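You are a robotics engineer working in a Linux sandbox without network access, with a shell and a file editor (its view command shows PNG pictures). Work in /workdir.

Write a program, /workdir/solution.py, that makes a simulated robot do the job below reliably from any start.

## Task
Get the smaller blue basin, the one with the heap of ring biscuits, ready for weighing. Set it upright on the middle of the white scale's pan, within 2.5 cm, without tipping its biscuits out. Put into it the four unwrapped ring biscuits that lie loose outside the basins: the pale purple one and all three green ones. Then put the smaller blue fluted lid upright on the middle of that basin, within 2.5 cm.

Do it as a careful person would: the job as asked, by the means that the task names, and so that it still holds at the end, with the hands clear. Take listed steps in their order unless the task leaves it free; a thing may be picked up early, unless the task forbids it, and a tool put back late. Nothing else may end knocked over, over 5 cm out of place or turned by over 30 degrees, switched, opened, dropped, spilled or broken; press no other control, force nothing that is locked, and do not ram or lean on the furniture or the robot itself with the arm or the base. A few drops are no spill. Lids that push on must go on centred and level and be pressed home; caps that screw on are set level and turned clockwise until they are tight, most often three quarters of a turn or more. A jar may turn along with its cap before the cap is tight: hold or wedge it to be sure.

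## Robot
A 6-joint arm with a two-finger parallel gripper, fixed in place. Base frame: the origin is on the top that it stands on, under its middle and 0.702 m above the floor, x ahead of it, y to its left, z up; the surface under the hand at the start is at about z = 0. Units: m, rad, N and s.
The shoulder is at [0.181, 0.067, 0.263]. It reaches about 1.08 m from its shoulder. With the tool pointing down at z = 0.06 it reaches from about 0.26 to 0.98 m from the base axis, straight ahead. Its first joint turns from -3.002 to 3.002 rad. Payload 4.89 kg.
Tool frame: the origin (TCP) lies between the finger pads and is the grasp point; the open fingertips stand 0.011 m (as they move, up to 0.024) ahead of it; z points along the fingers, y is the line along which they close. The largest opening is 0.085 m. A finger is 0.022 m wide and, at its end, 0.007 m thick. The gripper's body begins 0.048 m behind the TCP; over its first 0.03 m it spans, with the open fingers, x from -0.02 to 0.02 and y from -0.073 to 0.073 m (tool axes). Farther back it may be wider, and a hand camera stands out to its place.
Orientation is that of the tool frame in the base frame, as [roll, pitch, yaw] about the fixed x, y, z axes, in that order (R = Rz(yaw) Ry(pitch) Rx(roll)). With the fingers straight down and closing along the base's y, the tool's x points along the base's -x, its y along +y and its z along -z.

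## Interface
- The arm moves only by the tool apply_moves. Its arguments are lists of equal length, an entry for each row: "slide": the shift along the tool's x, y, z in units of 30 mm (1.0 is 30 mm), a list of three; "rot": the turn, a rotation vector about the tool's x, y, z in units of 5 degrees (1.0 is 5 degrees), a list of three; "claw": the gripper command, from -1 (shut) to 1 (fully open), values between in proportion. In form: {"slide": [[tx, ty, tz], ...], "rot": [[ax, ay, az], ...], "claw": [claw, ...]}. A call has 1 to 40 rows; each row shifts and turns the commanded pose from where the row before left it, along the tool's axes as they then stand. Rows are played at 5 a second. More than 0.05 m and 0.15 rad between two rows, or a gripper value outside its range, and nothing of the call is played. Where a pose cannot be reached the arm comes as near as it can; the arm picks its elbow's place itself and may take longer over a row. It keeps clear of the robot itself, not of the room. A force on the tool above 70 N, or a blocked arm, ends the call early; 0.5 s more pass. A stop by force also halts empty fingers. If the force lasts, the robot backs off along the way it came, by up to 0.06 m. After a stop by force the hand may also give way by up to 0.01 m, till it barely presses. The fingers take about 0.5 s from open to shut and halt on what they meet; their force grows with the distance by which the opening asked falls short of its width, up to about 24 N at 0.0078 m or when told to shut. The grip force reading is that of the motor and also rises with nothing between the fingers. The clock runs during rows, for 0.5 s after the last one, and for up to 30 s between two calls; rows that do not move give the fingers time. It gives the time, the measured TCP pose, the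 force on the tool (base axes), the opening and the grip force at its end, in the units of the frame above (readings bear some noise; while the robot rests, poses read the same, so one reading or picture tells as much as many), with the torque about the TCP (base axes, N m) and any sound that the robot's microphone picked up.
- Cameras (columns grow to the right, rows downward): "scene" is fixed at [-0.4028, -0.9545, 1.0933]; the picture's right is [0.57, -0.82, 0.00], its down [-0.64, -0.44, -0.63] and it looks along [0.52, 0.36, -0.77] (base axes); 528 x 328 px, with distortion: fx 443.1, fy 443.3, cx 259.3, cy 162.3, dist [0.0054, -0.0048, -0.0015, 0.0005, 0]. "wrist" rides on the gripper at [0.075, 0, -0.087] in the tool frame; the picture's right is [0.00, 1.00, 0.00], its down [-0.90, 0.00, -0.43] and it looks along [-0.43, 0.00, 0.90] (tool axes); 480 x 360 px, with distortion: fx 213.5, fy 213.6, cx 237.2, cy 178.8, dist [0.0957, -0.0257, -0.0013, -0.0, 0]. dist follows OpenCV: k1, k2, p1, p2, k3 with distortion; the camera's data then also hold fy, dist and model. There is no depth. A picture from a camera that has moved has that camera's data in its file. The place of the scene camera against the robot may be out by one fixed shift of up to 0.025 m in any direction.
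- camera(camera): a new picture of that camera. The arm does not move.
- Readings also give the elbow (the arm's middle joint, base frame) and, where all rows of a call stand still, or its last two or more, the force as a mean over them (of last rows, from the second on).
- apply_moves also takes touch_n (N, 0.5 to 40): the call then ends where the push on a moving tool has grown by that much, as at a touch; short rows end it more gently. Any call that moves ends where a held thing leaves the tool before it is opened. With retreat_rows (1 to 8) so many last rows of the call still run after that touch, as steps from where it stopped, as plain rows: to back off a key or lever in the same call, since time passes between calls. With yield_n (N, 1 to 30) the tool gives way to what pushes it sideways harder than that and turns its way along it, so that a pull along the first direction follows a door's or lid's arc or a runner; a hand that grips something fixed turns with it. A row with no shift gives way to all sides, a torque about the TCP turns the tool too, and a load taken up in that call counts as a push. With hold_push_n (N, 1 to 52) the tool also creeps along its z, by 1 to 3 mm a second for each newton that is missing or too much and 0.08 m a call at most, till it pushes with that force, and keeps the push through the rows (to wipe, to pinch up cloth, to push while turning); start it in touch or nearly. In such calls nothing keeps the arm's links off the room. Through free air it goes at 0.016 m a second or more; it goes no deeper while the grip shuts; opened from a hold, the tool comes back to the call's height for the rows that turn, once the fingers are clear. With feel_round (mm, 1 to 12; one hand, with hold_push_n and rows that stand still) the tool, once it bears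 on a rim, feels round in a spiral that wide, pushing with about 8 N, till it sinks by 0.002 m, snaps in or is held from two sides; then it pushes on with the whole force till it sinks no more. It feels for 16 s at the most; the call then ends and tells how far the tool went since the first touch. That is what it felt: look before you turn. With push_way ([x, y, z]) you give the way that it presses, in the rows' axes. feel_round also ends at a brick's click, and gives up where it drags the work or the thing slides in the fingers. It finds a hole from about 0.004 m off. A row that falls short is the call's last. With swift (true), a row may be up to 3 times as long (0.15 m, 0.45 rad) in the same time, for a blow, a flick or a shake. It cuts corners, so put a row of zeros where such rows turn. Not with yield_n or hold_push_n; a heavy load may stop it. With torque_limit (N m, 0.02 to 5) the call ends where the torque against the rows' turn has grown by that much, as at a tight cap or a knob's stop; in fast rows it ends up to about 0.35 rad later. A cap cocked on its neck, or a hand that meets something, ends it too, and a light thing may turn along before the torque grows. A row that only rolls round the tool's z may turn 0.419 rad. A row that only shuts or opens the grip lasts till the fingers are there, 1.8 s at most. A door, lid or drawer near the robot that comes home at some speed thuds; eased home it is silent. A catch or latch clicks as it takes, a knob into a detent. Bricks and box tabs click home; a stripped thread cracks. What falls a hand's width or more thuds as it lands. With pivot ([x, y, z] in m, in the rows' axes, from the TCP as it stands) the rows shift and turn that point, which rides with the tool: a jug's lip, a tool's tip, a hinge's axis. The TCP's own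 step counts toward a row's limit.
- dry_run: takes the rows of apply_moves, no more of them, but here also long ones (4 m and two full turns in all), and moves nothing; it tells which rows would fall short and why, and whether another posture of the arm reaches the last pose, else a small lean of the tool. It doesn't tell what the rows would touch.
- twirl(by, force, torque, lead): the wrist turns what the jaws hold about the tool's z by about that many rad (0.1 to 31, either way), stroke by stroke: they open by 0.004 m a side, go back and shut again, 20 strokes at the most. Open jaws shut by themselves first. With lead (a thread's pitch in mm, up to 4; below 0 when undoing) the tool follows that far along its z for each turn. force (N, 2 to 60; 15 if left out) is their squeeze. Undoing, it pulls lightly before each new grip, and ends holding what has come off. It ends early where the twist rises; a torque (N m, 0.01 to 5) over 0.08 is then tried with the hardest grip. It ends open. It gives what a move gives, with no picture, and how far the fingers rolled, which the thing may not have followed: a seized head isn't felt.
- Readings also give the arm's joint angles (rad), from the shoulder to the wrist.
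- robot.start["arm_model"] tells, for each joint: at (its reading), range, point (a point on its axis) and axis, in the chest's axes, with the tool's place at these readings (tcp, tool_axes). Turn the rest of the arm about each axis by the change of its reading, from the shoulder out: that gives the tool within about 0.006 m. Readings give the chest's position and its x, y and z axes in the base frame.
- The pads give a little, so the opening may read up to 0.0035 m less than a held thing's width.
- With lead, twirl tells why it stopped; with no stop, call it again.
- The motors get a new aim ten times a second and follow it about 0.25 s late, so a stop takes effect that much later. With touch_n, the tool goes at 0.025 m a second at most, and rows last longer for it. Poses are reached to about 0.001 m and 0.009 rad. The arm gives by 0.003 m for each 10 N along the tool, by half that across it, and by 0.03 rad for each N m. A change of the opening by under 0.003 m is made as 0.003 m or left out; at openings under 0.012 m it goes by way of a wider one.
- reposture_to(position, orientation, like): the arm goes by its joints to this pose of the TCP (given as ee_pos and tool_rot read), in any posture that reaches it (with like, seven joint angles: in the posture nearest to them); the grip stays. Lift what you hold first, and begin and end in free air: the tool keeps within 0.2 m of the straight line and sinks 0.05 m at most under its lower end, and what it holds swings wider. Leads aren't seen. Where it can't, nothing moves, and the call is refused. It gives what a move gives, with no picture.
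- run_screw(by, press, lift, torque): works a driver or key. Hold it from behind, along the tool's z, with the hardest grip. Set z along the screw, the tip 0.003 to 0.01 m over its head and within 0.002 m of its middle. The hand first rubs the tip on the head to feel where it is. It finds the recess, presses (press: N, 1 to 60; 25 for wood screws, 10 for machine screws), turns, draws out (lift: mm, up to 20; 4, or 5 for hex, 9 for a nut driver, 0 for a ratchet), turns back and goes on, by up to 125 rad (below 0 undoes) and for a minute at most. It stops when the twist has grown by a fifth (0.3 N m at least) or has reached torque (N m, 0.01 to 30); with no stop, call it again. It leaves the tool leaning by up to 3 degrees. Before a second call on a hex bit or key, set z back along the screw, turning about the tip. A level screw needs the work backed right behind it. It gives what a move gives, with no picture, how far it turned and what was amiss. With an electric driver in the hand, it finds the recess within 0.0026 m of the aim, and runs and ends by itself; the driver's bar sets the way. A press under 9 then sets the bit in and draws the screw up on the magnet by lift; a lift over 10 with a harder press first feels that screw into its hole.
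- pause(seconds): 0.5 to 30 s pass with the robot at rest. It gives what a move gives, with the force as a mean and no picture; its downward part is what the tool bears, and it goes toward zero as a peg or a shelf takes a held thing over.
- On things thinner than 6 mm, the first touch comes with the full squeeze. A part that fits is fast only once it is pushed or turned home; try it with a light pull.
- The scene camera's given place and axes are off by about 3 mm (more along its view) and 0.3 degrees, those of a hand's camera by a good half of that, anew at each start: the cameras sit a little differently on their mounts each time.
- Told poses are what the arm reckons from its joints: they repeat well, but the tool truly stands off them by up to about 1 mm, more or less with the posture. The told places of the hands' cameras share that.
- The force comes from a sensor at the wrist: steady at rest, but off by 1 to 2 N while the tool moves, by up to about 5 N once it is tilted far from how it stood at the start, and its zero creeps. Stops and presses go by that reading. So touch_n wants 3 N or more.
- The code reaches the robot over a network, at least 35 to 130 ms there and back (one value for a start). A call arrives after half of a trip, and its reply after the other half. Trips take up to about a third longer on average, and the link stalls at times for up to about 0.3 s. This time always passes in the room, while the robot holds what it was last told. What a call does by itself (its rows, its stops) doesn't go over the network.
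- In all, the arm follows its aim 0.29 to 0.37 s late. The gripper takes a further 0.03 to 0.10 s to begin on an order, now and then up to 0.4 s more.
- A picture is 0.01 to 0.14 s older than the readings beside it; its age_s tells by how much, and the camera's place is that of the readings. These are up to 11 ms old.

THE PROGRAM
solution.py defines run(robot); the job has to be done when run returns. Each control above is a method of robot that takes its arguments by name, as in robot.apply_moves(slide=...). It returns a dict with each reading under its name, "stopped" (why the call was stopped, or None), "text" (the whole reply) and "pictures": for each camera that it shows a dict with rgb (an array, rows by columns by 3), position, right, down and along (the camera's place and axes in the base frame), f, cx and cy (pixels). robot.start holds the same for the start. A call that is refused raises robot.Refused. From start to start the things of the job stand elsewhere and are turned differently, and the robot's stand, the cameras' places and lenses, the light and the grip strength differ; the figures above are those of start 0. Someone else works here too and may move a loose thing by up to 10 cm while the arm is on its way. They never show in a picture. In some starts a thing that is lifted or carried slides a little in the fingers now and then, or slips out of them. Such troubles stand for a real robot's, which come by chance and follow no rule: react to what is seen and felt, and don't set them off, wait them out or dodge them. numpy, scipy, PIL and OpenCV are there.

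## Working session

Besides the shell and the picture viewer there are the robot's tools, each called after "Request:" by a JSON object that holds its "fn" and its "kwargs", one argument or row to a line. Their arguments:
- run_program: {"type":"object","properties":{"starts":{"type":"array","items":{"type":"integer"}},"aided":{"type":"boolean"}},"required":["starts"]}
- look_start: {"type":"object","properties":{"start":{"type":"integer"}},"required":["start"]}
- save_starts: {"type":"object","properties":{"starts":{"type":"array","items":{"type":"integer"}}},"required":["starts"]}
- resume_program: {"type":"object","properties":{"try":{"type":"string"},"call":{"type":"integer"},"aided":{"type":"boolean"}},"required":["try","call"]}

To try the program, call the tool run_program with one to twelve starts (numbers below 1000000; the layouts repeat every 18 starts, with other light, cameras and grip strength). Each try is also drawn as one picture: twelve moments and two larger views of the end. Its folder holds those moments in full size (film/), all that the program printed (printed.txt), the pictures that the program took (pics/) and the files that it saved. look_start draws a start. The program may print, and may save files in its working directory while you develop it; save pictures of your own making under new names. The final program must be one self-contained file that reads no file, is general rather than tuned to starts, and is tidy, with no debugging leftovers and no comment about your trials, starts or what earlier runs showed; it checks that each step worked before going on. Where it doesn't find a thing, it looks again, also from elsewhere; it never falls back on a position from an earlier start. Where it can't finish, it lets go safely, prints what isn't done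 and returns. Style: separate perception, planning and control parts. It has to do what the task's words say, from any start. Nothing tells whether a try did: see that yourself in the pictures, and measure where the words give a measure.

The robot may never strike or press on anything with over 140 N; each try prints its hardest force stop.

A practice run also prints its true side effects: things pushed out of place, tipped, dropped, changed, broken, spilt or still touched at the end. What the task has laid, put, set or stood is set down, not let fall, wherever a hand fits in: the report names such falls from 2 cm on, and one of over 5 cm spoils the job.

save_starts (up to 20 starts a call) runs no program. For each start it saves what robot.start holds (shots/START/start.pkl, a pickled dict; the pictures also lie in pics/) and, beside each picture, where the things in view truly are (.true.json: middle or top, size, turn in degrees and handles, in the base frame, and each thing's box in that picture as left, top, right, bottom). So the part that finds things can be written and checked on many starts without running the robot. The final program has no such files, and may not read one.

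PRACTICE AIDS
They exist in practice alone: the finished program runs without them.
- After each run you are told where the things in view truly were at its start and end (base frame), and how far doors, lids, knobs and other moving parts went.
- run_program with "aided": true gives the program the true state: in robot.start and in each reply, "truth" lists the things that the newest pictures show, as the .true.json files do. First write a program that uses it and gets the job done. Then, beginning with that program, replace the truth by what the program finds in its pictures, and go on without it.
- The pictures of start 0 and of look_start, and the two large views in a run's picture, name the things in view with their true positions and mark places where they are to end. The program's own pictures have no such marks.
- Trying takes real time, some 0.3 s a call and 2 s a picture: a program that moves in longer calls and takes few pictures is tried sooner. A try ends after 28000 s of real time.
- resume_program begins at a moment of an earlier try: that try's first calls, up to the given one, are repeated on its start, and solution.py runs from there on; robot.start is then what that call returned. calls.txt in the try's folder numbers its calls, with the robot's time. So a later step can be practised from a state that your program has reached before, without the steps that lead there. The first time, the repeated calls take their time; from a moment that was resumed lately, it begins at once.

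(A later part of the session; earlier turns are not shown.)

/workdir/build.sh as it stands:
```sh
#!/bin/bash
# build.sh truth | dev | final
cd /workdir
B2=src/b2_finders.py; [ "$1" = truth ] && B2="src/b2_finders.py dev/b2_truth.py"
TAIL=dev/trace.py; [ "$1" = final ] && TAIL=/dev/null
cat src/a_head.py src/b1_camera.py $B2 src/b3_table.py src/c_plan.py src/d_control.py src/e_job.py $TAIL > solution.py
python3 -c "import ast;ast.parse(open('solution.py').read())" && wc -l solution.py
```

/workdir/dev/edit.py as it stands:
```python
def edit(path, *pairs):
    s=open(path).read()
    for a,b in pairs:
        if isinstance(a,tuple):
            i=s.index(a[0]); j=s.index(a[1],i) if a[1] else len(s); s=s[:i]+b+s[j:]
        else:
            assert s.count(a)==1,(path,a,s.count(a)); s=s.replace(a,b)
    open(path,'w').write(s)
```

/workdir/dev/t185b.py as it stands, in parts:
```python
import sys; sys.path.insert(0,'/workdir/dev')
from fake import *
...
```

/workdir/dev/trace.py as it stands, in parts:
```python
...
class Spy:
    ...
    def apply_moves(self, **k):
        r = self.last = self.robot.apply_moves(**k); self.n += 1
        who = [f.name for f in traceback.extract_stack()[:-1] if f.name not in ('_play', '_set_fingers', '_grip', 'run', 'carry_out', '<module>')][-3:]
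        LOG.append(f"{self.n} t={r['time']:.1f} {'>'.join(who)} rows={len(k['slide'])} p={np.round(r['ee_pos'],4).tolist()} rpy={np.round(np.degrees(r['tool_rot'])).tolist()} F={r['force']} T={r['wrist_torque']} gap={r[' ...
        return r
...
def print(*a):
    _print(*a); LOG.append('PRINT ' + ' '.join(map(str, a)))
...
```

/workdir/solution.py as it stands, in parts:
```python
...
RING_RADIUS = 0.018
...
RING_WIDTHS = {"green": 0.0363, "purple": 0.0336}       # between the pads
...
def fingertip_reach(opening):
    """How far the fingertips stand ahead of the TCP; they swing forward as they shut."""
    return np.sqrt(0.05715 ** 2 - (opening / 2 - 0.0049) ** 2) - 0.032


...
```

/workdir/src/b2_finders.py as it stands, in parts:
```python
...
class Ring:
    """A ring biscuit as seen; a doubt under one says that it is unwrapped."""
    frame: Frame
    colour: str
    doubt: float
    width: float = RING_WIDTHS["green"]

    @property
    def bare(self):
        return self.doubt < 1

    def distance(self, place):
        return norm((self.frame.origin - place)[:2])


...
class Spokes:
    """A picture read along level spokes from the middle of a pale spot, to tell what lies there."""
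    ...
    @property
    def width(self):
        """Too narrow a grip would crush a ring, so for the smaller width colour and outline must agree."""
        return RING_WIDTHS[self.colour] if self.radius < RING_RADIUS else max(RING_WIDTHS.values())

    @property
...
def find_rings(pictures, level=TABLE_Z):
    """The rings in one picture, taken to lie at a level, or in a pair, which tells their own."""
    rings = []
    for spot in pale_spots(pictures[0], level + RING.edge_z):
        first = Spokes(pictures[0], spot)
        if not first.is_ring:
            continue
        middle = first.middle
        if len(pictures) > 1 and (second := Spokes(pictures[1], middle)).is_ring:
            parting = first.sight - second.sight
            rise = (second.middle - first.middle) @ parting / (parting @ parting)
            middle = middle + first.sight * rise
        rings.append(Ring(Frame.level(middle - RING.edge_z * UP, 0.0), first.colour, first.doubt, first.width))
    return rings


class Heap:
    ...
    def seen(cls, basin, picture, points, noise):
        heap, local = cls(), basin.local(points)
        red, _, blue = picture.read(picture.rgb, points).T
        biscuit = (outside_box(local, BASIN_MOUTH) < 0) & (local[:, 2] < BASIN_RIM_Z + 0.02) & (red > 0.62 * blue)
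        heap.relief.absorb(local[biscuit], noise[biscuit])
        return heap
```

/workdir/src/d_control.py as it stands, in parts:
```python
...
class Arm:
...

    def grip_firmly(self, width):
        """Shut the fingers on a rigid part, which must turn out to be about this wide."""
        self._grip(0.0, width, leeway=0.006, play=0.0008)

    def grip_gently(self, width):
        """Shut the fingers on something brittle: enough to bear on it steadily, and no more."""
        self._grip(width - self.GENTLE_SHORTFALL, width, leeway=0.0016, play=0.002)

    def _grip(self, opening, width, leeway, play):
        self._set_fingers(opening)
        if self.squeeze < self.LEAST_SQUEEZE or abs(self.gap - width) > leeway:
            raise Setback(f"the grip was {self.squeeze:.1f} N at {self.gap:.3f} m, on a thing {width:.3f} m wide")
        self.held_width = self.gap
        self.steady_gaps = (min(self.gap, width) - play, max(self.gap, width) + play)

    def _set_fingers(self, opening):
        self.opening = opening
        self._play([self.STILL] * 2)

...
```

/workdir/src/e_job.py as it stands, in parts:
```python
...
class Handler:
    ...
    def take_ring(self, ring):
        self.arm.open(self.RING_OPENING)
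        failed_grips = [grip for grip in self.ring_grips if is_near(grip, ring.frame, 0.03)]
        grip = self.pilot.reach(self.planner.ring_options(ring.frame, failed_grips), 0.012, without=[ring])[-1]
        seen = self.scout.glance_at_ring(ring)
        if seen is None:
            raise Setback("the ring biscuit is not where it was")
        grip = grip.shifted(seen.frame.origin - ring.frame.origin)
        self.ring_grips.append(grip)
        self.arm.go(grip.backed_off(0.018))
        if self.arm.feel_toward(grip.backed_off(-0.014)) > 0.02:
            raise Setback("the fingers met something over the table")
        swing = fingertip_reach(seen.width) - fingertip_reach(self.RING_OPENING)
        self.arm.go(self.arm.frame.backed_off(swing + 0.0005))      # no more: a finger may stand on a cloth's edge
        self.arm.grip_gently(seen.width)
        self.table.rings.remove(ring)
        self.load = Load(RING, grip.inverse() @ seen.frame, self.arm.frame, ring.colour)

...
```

```bash
cd /workdir; grep -n -B22 -A3 "the grip was" runs/062_start400185/log.txt | cut -c1-220
```

```text
125-110 t=150.5 _add_ring>lay_ring_in_basin>feel_toward rows=34 p=[0.1458, -0.7682, 0.0859] rpy=[-173.0, 0.0, 16.0] F=[-1.0, 0.6, 1.0] T=[-0.13, -0.14, -0.02] gap=0.0365 sq=9.5 stopped in row 23: the force on the tool ch
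126-111 t=151.8 lay_ring_in_basin>_release>open rows=2 p=[0.1458, -0.7682, 0.0859] rpy=[-173.0, 0.0, 16.0] F=[-1.1, 0.5, 0.3] T=[-0.11, -0.15, -0.02] gap=0.0444 sq=0.2  
127-112 t=153.6 lay_ring_in_basin>go>follow rows=5 p=[0.146, -0.7674, 0.1588] rpy=[-173.0, -0.0, 16.0] F=[-0.6, 0.4, 0.2] T=[-0.06, -0.08, 0.0] gap=0.0444 sq=0.1  
128-114 t=155.9 _take_pair>reach>follow rows=7 p=[0.1, -0.8193, 0.2128] rpy=[-180.0, -12.0, 37.0] F=[-0.1, -0.4, 0.7] T=[0.05, 0.03, -0.01] gap=0.0444 sq=0.0  
129-115 picture wrist ['_check', '_take_pair', 'picture']
130-116 t=157.5 _take_pair>go>follow rows=4 p=[0.1259, -0.8528, 0.2115] rpy=[-180.0, -12.0, 37.0] F=[-0.7, -0.3, 1.0] T=[0.02, -0.07, -0.02] gap=0.0444 sq=0.0  
131-117 picture wrist ['_check', '_take_pair', 'picture']
132-   confirm basin (0.3s): [ 0.1578 -0.8048  0.0442] yaw -164.0 tilt 0.0 match 0.91 err [1.8 0.2 1.2] dyaw -0.0
133-   search basin (0.4s): [ 0.1578 -0.8048  0.0442] yaw -164.0 tilt 0.0 match 0.91 err [1.8 0.2 1.2] dyaw -0.0
134-119 t=162.5 _take_pair>reach>follow rows=17 p=[0.4609, -0.324, 0.1717] rpy=[180.0, -13.0, 57.0] F=[-0.7, 0.0, 0.8] T=[-0.02, -0.06, -0.03] gap=0.0444 sq=0.0  
135-120 picture wrist ['_check_ring', '_take_pair', 'picture']
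136-121 t=164.2 _take_pair>go>follow rows=4 p=[0.4981, -0.3476, 0.1697] rpy=[-180.0, -12.0, 57.0] F=[-1.2, 0.1, 0.2] T=[-0.02, -0.14, -0.05] gap=0.0444 sq=0.0  
137-122 picture wrist ['_check_ring', '_take_pair', 'picture']
138-   rings (0.4s): p [ 0.509 -0.191  0.003] 1.71, p [ 0.513 -0.289  0.   ] -0.79, g [ 0.576 -0.406  0.003] -0.39
139-123 t=166.1 _add_ring>take_ring>open rows=2 p=[0.498, -0.3476, 0.1697] rpy=[-180.0, -12.0, 57.0] F=[-1.2, 0.3, 0.2] T=[-0.05, -0.14, -0.06] gap=0.0564 sq=0.1  
140-125 t=171.2 take_ring>reach>follow rows=20 p=[0.4902, -0.2828, 0.0739] rpy=[180.0, 24.0, 165.0] F=[0.0, -0.7, 1.2] T=[0.15, 0.06, 0.04] gap=0.0564 sq=0.0  
141-126 picture wrist ['take_ring', 'glance_at_ring', 'picture']
142-   rings (0.1s): p [ 0.511 -0.29   0.   ] 0.36, g [ 0.529 -0.461  0.   ] 0.72
143-127 t=172.9 take_ring>go>follow rows=4 p=[0.4998, -0.2865, 0.0445] rpy=[180.0, 24.0, 165.0] F=[0.0, -1.0, 1.3] T=[0.17, 0.05, 0.08] gap=0.0564 sq=0.0  
144-128 t=176.0 _add_ring>take_ring>feel_toward rows=13 p=[0.5101, -0.2901, 0.0225] rpy=[-180.0, 24.0, 165.0] F=[0.1, -0.5, 2.0] T=[0.11, 0.06, 0.04] gap=0.0564 sq=0.0 stopped in row 13: the force on the tool changed by 
145-129 t=177.6 take_ring>go>follow rows=4 p=[0.5082, -0.2892, 0.0257] rpy=[180.0, 24.0, 165.0] F=[0.2, -1.0, 0.8] T=[0.17, 0.07, 0.05] gap=0.0564 sq=0.0  
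146-130 t=178.9 _add_ring>take_ring>grip_gently rows=2 p=[0.5082, -0.2892, 0.0257] rpy=[180.0, 24.0, 165.0] F=[-0.1, -1.1, 1.2] T=[0.17, 0.05, 0.06] gap=0.0331 sq=0.1  
147:PRINT Looking again, as the grip was 0.1 N at 0.033 m, on a thing 0.036 m wide.
148-131 t=180.3 _draw_back>_release>open rows=2 p=[0.5081, -0.2892, 0.0257] rpy=[180.0, 24.0, 165.0] F=[0.2, -0.8, 0.9] T=[0.13, 0.05, 0.04] gap=0.0451 sq=0.1  
149-132 t=181.8 _draw_back>go>follow rows=4 p=[0.489, -0.2838, 0.0712] rpy=[180.0, 24.0, 165.0] F=[0.1, -0.8, 0.7] T=[0.15, 0.03, 0.02] gap=0.0451 sq=0.1  
150-134 t=186.9 _take_pair>reach>follow rows=21 p=[0.4661, -0.3237, 0.17] rpy=[180.0, -12.0, 58.0] F=[-0.5, 0.0, 0.1] T=[0.02, -0.06, -0.01] gap=0.0451 sq=0.0  
151-135 picture wrist ['_check_ring', '_take_pair', 'picture']
152-136 t=188.6 _take_pair>go>follow rows=4 p=[0.5009, -0.3461, 0.169] rpy=[180.0, -12.0, 57.0] F=[-0.9, 0.5, 0.8] T=[-0.1, -0.09, -0.04] gap=0.0451 sq=0.1  
153-137 picture wrist ['_check_ring', '_take_pair', 'picture']
154-   rings (0.4s): p [ 0.514 -0.289 -0.   ] -0.84, p [ 0.513 -0.191  0.003] 1.61, g [ 0.576 -0.405  0.004] -0.36
155-138 t=190.5 _add_ring>take_ring>open rows=2 p=[0.5009, -0.3461, 0.1691] rpy=[180.0, -12.0, 57.0] F=[-0.7, 0.5, 0.3] T=[-0.08, -0.07, -0.03] gap=0.0564 sq=0.1  
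156-140 t=196.9 take_ring>reach>follow rows=27 p=[0.497, -0.3067, 0.0727] rpy=[-180.0, 24.0, -135.0] F=[-0.5, -0.7, 1.3] T=[0.05, -0.02, 0.01] gap=0.0564 sq=0.1  
157-141 picture wrist ['take_ring', 'glance_at_ring', 'picture']
158-   rings (0.1s): p [ 0.512 -0.29  -0.   ] -0.13
159-142 t=198.7 take_ring>go>follow rows=4 p=[0.5043, -0.2977, 0.0436] rpy=[-180.0, 24.0, -135.0] F=[-0.4, -0.5, 1.0] T=[0.03, 0.0, -0.01] gap=0.0564 sq=0.2  
160-143 t=201.7 _add_ring>take_ring>feel_toward rows=13 p=[0.511, -0.2913, 0.0227] rpy=[180.0, 24.0, -135.0] F=[-0.3, -0.3, 2.1] T=[-0.01, 0.04, 0.0] gap=0.0564 sq=0.0 stopped in row 12: the force on the tool changed by 
161-144 t=203.2 take_ring>go>follow rows=4 p=[0.51, -0.2923, 0.0258] rpy=[180.0, 24.0, -135.0] F=[-0.3, -0.6, 0.8] T=[0.05, 0.01, -0.02] gap=0.0564 sq=0.1  
162-145 t=204.6 _add_ring>take_ring>grip_gently rows=2 p=[0.5101, -0.2924, 0.026] rpy=[180.0, 24.0, -135.0] F=[-0.3, -0.6, 1.0] T=[0.06, 0.01, -0.01] gap=0.0331 sq=0.0  
163:PRINT Looking again, as the grip was 0.0 N at 0.033 m, on a thing 0.036 m wide.
164-146 t=206.0 _draw_back>_release>open rows=2 p=[0.5101, -0.2924, 0.026] rpy=[180.0, 24.0, -135.0] F=[-0.2, -0.6, 0.8] T=[0.07, 0.0, -0.01] gap=0.0456 sq=0.1  
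165-147 t=207.5 _draw_back>go>follow rows=4 p=[0.4957, -0.3063, 0.0713] rpy=[180.0, 24.0, -135.0] F=[-0.3, -0.8, 0.6] T=[0.11, 0.0, 0.0] gap=0.0456 sq=0.1  
166-149 t=213.8 _take_pair>reach>follow rows=27 p=[0.4675, -0.3251, 0.1692] rpy=[-180.0, -12.0, 57.0] F=[0.0, -0.2, 0.5] T=[0.04, 0.02, -0.01] gap=0.0456 sq=0.1  
```

```bash
cd /workdir && cat runs/0[4-6]*/log.txt | grep grip_gently | sed -E 's/.*gap=([0-9.]+) sq=([0-9.]+).*/\1 \2/' | python3 -c "
import sys,numpy as np
a=np.loadtxt(sys.stdin)
for name,m in (('green',a[:,0]>0.0348),('purple',a[:,0]<=0.0348)):
    print(name,m.sum(),np.percentile(a[m,0],[0,5,50,95,100]),np.percentile(a[m,1],[0,5,50,95,100]))
print(a[a[:,1]<3])
"; grep -l "the grip was" runs/*/printed.txt | tail -20; grep -h "the grip was" runs/*/printed.txt | sort | uniq -c | sort -rn | head -20
```

```text
green 99 [0.0355 0.0356 0.0367 0.0372 0.0373] [ 2.9  4.2  7.7 12.5 17.2]
purple 35 [0.0328 0.0329 0.0337 0.0341 0.0341] [ 0.    2.62  6.5  10.93 12.3 ]
[[0.036  2.9   ]
 [0.0331 0.1   ]
 [0.0331 0.    ]]
runs/062_start400185/printed.txt
      1 Looking again, as the grip was 0.1 N at 0.033 m, on a thing 0.036 m wide.
      1 Looking again, as the grip was 0.0 N at 0.033 m, on a thing 0.036 m wide.
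```

```bash
cd /workdir && python3 - <<'EOF'
import sys; sys.path.insert(0,'/workdir/dev')
from edit import edit
edit('src/b2_finders.py',
('''    width: float = RING_WIDTHS["green"]
''','''    widths: tuple = ()      # those that it may have, the widest first
'''),
('''    def width(self):
        """Too narrow a grip would crush a ring, so for the smaller width colour and outline must agree."""
        return RING_WIDTHS[self.colour] if self.radius < RING_RADIUS else max(RING_WIDTHS.values())
''','''    def widths(self):
        """Too narrow a grip would crush a ring, so the widest counts as well unless the outline rules it out."""
        own = RING_WIDTHS[self.colour]
        return (own,) if self.radius < RING_RADIUS else (max(RING_WIDTHS.values()), own)
'''),
('first.doubt, first.width))','first.doubt, first.widths))'))
edit('src/d_control.py',
(('    def grip_firmly(self, width):','        if self.squeeze < self.LEAST_SQUEEZE or'),'''    def grip_firmly(self, width):
        """Shut the fingers on a rigid part, which must turn out to be about this wide."""
        self._set_fingers(0.0)
        self._check_grip(width, leeway=0.006, play=0.0008)

    def grip_gently(self, widths):
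        """Shut the fingers on something brittle: for each width in turn, just enough to bear on it, till they do."""
        for width in widths:
            self._set_fingers(width - self.GENTLE_SHORTFALL)
            if self.squeeze > self.LEAST_SQUEEZE / 2:
                break
        self._check_grip(width, leeway=0.0016, play=0.002)

    def _check_grip(self, width, leeway, play):
'''))
edit('src/e_job.py',
('fingertip_reach(seen.width) - ','fingertip_reach(seen.widths[-1]) - '),
('self.arm.grip_gently(seen.width)','self.arm.grip_gently(seen.widths)'))
EOF
sed -i "s/'_grip', 'run'/'run'/" dev/trace.py
cat > dev/fault2.py <<'EOF'

Spokes.widths = property(lambda self: (0.0363, RING_WIDTHS[self.colour]))
EOF
grep -n "\.width\b" src/*.py dev/*.py | grep -v "self.width\|first.width\|first.height" ; ./build.sh dev && cat dev/fault2.py >> solution.py; grep -n "take_ring>open" runs/062_start400185/log.txt | cut -c1-80
```

```text
dev/aided_v1.py:378:        rgb = picture.rgb[y.clip(0, picture.height - 1), x.clip(0, picture.width - 1)].astype(float)
dev/final_v1.py:1499:        self.arm.grip_gently(seen.width)
dev/final_v2.py:1504:        self.arm.grip_gently(seen.width)
dev/final_v3.py:1512:        swing = fingertip_reach(seen.width) - fingertip_reach(self.RING_OPENING)
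dev/final_v3.py:1514:        self.arm.grip_gently(seen.width)
dev/final_v4.py:1515:        swing = fingertip_reach(seen.width) - fingertip_reach(self.RING_OPENING)
dev/final_v4.py:1517:        self.arm.grip_gently(seen.width)
1802 solution.py
110:95 t=124.3 _add_ring>take_ring>open rows=2 p=[0.2417, -0.5837, 0.1757] rpy=[
139:123 t=166.1 _add_ring>take_ring>open rows=2 p=[0.498, -0.3476, 0.1697] rpy=[
155:138 t=190.5 _add_ring>take_ring>open rows=2 p=[0.5009, -0.3461, 0.1691] rpy=
171:153 t=217.5 _add_ring>take_ring>open rows=2 p=[0.5016, -0.3465, 0.1684] rpy=
203:184 t=268.6 _add_ring>take_ring>open rows=2 p=[0.6327, -0.3918, 0.1745] rpy=
235:215 t=315.4 _add_ring>take_ring>open rows=2 p=[0.5824, -0.4508, 0.1693] rpy=
```

Request:
{"fn": "run_program", "kwargs": {
  "starts": [400185,5],
  "aided": true
}}

```text
start 400185: the program ran to its end; ended at 326 s after 214 calls; force stops 0; side effects: none; picture: runs/063_start400185/film.png
truly, at the start (base frame, m): small serving basin middle [0.379, -0.406, 0.034], turned 135.0 degrees; scale pan top [0.16, -0.8, 0.043], turned 16.0 degrees; ring biscuit middle [0.512, -0.29, 0.007], turned -2.0 degrees; ring biscuit middle [0.526, -0.455, 0.008], turned -49.0 degrees; ring biscuit middle [0.211, -0.535, 0.014], turned 8.0 degrees; ring biscuit middle [0.575, -0.407, 0.008], turned 113.0 degrees; small fluted lid middle [0.335, -0.73, 0.028], turned 132.0 degrees; rubber scrap middle [0.165, -0.637, 0.008], turned 135.0 degrees; four-ring packet middle [0.406, -0.622, 0.012], turned 128.0 degrees; ring biscuit middle [0.317, -0.427, 0.019], turned -38.0 degrees; digital scale middle [0.164, -0.815, 0.024], turned 16.0 degrees; ring biscuit middle [0.376, -0.429, 0.03], turned 149.0 degrees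; ring biscuit middle [0.361, -0.452, 0.011], turned -28.0 degrees; ring biscuit middle [0.349, -0.404, 0.026], turned -145.0 degrees; crumpled film bag middle [0.096, -0.424, 0.008], its own corners [[0.086, -0.357, 0.008], [0.032, -0.401, 0.009], [0.101, -0.487, 0.007], [0.156, -0.443, 0.007]], 100% lying open; ring biscuit middle [0.335, -0.412, 0.011], turned 32.0 degrees
truly, at the end (base frame, m): small serving basin middle [0.155, -0.805, 0.077], turned -164.0 degrees; small fluted lid middle [0.157, -0.804, 0.125], turned -165.0 degrees; digital scale middle [0.164, -0.815, 0.024], turned 16.0 degrees; scale tare key middle [0.235, -0.874, 0.033], slid to -0.0 (shut 0.0, open 0.002); rubber scrap middle [0.165, -0.637, 0.008], turned 135.0 degrees; wallet flap middle [0.009, -0.807, 0.026], turned to -0.0 degrees (shut 0.0, open 175.0); paper receipt middle [0.007, -0.777, 0.019], its own corners [[0.048, -0.759, 0.019], [0.017, -0.733, 0.019], [-0.035, -0.795, 0.019], [-0.004, -0.82, 0.019]], 100% lying open; leather wallet middle [0.005, -0.81, 0.013], turned 132.0 degrees; ring biscuit packet middle [0.034, -0.925, 0.015], turned 144.0 degrees; ring biscuit packet middle [0.045, -0.965, 0.026], turned -171.0 degrees; four-ring packet middle [0.408, -0.62, 0.012], turned 132.0 degrees; ring biscuit packet middle [-0.016, -0.927, 0.023], turned -172.0 degrees; phone neck holder middle [0.175, -1.073, 0.015], turned 135.0 degrees; full carrier bag middle [0.518, -0.65, 0.029], turned 123.0 degrees; ring biscuit packet middle [-0.033, -1.001, 0.045], turned -128.0 degrees; ring biscuit packet middle [-0.029, -0.99, 0.029], turned 169.0 degrees
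truly, parts that move: scale tare key slides from 0 (shut) to 2 (open) mm: -0 at the start, -0 to -0 on the way, -0 at the end; scale power key slides from 0 (shut) to 2 (open) mm: -0 at the start, -0 to -0 on the way, -0 at the end; wallet flap turns from 0 (shut) to 175 (open) degrees: -0 at the start, -0 to -0 on the way, -0 at the end
The job is done.
calls 214 time 325.8 cpu 36.4

start 5: the program ran to its end; ended at 311 s after 214 calls; force stops 0; side effects: none; picture: runs/063_start5/film.png
truly, at the start (base frame, m): small serving basin middle [0.414, -0.442, 0.034], turned 135.0 degrees; scale pan top [0.195, -0.836, 0.043], turned 16.0 degrees; ring biscuit middle [0.543, -0.485, 0.007], turned 63.0 degrees; ring biscuit middle [0.702, -0.53, 0.008], turned 157.0 degrees; ring biscuit middle [0.112, -0.561, 0.014], turned -85.0 degrees; ring biscuit middle [0.598, -0.425, 0.008], turned -36.0 degrees; small fluted lid middle [0.371, -0.766, 0.028], turned 132.0 degrees; ring biscuit middle [0.384, -0.439, 0.026], turned -145.0 degrees; ring biscuit middle [0.412, -0.465, 0.03], turned 149.0 degrees; ring biscuit middle [0.352, -0.462, 0.019], turned -38.0 degrees; ring biscuit middle [0.37, -0.448, 0.011], turned 32.0 degrees; ring biscuit middle [0.455, -0.439, 0.025], turned 81.0 degrees; ring biscuit middle [0.404, -0.433, 0.011], turned -74.0 degrees; ring biscuit middle [0.43, -0.45, 0.017], turned -118.0 degrees; ring biscuit middle [0.396, -0.488, 0.011], turned -28.0 degrees; ring biscuit middle [0.464, -0.424, 0.011], turned 129.0 degrees
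truly, at the end (base frame, m): small serving basin middle [0.193, -0.838, 0.077], turned -165.0 degrees; small fluted lid middle [0.194, -0.839, 0.125], turned -165.0 degrees; scale tare key middle [0.27, -0.909, 0.033], slid to -0.0 (shut 0.0, open 0.002); digital scale middle [0.199, -0.851, 0.024], turned 16.0 degrees; wallet flap middle [0.044, -0.843, 0.026], turned to -0.0 degrees (shut 0.0, open 175.0); rubber scrap middle [0.2, -0.673, 0.008], turned 135.0 degrees; paper receipt middle [0.042, -0.812, 0.019], its own corners [[0.083, -0.794, 0.019], [0.052, -0.769, 0.019], [0.001, -0.83, 0.019], [0.031, -0.856, 0.019]], 100% lying open; leather wallet middle [0.04, -0.846, 0.013], turned 132.0 degrees; ring biscuit packet middle [0.069, -0.96, 0.015], turned 144.0 degrees; ring biscuit packet middle [0.081, -1.001, 0.026], turned -171.0 degrees; phone neck holder middle [0.211, -1.109, 0.015], turned 135.0 degrees; ring biscuit packet middle [0.019, -0.962, 0.023], turned -172.0 degrees; ring biscuit packet middle [-0.003, -0.927, 0.023], turned 173.0 degrees; four-ring packet middle [0.444, -0.654, 0.012], turned 130.0 degrees; ring biscuit packet middle [0.003, -1.036, 0.045], turned -128.0 degrees; ring biscuit packet middle [0.007, -1.026, 0.029], turned 169.0 degrees
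truly, parts that move: wallet flap turns from 0 (shut) to 175 (open) degrees: -0 at the start, -0 to -0 on the way, -0 at the end; scale tare key slides from 0 (shut) to 2 (open) mm: -0 at the start, -0 to -0 on the way, -0 at the end
The job is done.
calls 214 time 310.8 cpu 32.5
```

```bash
cd /workdir; uptime; nproc; ps aux --sort=-%cpu | head -5 | cut -c1-150; grep -h grip_gently runs/063_*/log.txt | sed -E 's/p=.*gap/gap/'; ./build.sh final; awk 'length>120' solution.py | wc -l; grep -n -i -E "pickle|open\(['\"]|truth|debug|start [0-9]|trial" solution.py; python3 -m pyflakes solution.py 2>&1 | head; cp solution.py dev/final_v5.py; diff dev/final_v4.py solution.py
```

```text
 22:11:05 up 16:51,  0 users,  load average: 0.01, 0.03, 0.01
2
USER       PID %CPU %MEM    VSZ   RSS TTY      STAT START   TIME COMMAND
root      7959  0.5  0.0      0     0 ?        I    13:27   2:37 [kdamond.0]
root         1  0.4  0.3  68624 15248 ?        S<Ll 05:19   4:23 /process_api --firecracker-init --addr 0.0.0.0:2024 --max-ws-buffer-size 32768 --bloc
root        43  0.0  0.0      0     0 ?        SN   05:19   0:12 [khugepaged]
74 t=110.9 _add_ring>take_ring>grip_gently rows=2 gap=0.0365 sq=10.5  
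102 t=150.5 _add_ring>take_ring>grip_gently rows=2 gap=0.0341 sq=0.6  
103 t=151.8 _add_ring>take_ring>grip_gently rows=2 gap=0.0341 sq=10.9  
133 t=196.6 _add_ring>take_ring>grip_gently rows=2 gap=0.0367 sq=10.8  
163 t=240.9 _add_ring>take_ring>grip_gently rows=2 gap=0.0365 sq=10.4  
74 t=104.7 _add_ring>take_ring>grip_gently rows=2 gap=0.0369 sq=9.2  
104 t=146.5 _add_ring>take_ring>grip_gently rows=2 gap=0.0336 sq=0.0  
105 t=147.5 _add_ring>take_ring>grip_gently rows=2 gap=0.0333 sq=5.8  
134 t=186.6 _add_ring>take_ring>grip_gently rows=2 gap=0.0369 sq=9.2  
162 t=226.2 _add_ring>take_ring>grip_gently rows=2 gap=0.0369 sq=7.6  
1742 solution.py
0
python3.13: No module named pyflakes
604c604
<     width: float = RING_WIDTHS["green"]
---
>     widths: tuple = ()      # those that it may have, the widest first
676,678c676,679
<     def width(self):
<         """Too narrow a grip would crush a ring, so for the smaller width colour and outline must agree."""
<         return RING_WIDTHS[self.colour] if self.radius < RING_RADIUS else max(RING_WIDTHS.values())
---
>     def widths(self):
>         """Too narrow a grip would crush a ring, so the widest counts as well unless the outline rules it out."""
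>         own = RING_WIDTHS[self.colour]
>         return (own,) if self.radius < RING_RADIUS else (max(RING_WIDTHS.values()), own)
703c704
<         rings.append(Ring(Frame.level(middle - RING.edge_z * UP, 0.0), first.colour, first.doubt, first.width))
---
>         rings.append(Ring(Frame.level(middle - RING.edge_z * UP, 0.0), first.colour, first.doubt, first.widths))
729a731
>         self.rough = set()          # those seen from afar only, whose places may be centimetres out
742c744,745
<         clear = self.rest_of(picture, 6).shows(points)
---
>         rough = [frame.place(shape.shell) for shape, frame in self.places.items() if shape in self.rough]
>         clear = self.rest_of(picture, 6).without(rough, 20).shows(points)
746c749
<     def note(self, shape, frame):
---
>     def note(self, shape, frame, roughly=False):
748a752
>         self.rough = self.rough | {shape} if roughly else self.rough - {shape}
1210c1214,1215
<         self._grip(0.0, width, leeway=0.006, play=0.0008)
---
>         self._set_fingers(0.0)
>         self._check_grip(width, leeway=0.006, play=0.0008)
1212,1214c1217,1223
<     def grip_gently(self, width):
<         """Shut the fingers on something brittle: enough to bear on it steadily, and no more."""
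<         self._grip(width - self.GENTLE_SHORTFALL, width, leeway=0.0016, play=0.002)
---
>     def grip_gently(self, widths):
>         """Shut the fingers on something brittle: for each width in turn, just enough to bear on it, till they do."""
>         for width in widths:
>             self._set_fingers(width - self.GENTLE_SHORTFALL)
>             if self.squeeze > self.LEAST_SQUEEZE / 2:
>                 break
>         self._check_grip(width, leeway=0.0016, play=0.002)
1216,1217c1225
<     def _grip(self, opening, width, leeway, play):
<         self._set_fingers(opening)
---
>     def _check_grip(self, width, leeway, play):
1358a1367,1373
>     def look_round(self, shape):
>         """Map a thing's surroundings from its four sides, to see the table that its edge hides from above."""
>         sides = heading(np.arange(4) * np.pi / 2) * (*shape.halves + 0.04, 0)
>         for place in self.table.places[shape].levelled().place(sides):
>             if pictures := self._take_pair(place, self.CLOSE):
>                 self._map(pictures, place, self.CLOSE)
> 
1413c1428
<         self._note_all([self.arm.picture("scene")])
---
>         self._note_all([self.arm.picture("scene")], roughly=True)
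1453c1468
<     def _note_all(self, pictures):
---
>     def _note_all(self, pictures, roughly=False):
1458c1473
<                 self.table.note(shape, frame)
---
>                 self.table.note(shape, frame, roughly)
1483a1499
>         self.lid_settings = 0
1515c1531
<         swing = fingertip_reach(seen.width) - fingertip_reach(self.RING_OPENING)
---
>         swing = fingertip_reach(seen.widths[-1]) - fingertip_reach(self.RING_OPENING)
1517c1533
<         self.arm.grip_gently(seen.width)
---
>         self.arm.grip_gently(seen.widths)
1552a1569
>         self.lid_settings += 1
1649a1667
>         self.found_no_way = False
1665a1684,1685
>             if self.found_no_way:
>                 self._look_for_a_way()
1673,1674c1693
<             if isinstance(setback, NoWay):
<                 self.table.checked -= {BASIN, LID}
---
>             self.found_no_way = isinstance(setback, NoWay)
1682a1702,1708
>     def _look_for_a_way(self):
>         """What seems to bar the way may be a fault of the record, so the things are looked at anew."""
>         self.table.checked -= {BASIN, LID}
>         self.scout.find(BASIN)
>         self.scout.look_round(BASIN)
>         self.found_no_way = False
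> 
1702a1729
>         """A lid that is askew by more than its seat allows has caught on the rim, and is worth two more tries."""
1704c1731,1732
<         return stands_on(lid, rim, 0.012) and abs(wrapped(lid.yaw - rim.yaw, np.pi)) < np.radians(10)
---
>         most_skew = np.radians(2.2 if self.handler.lid_settings < 3 else 10)
>         return stands_on(lid, rim, 0.012) and abs(wrapped(lid.yaw - rim.yaw, np.pi)) < most_skew
```

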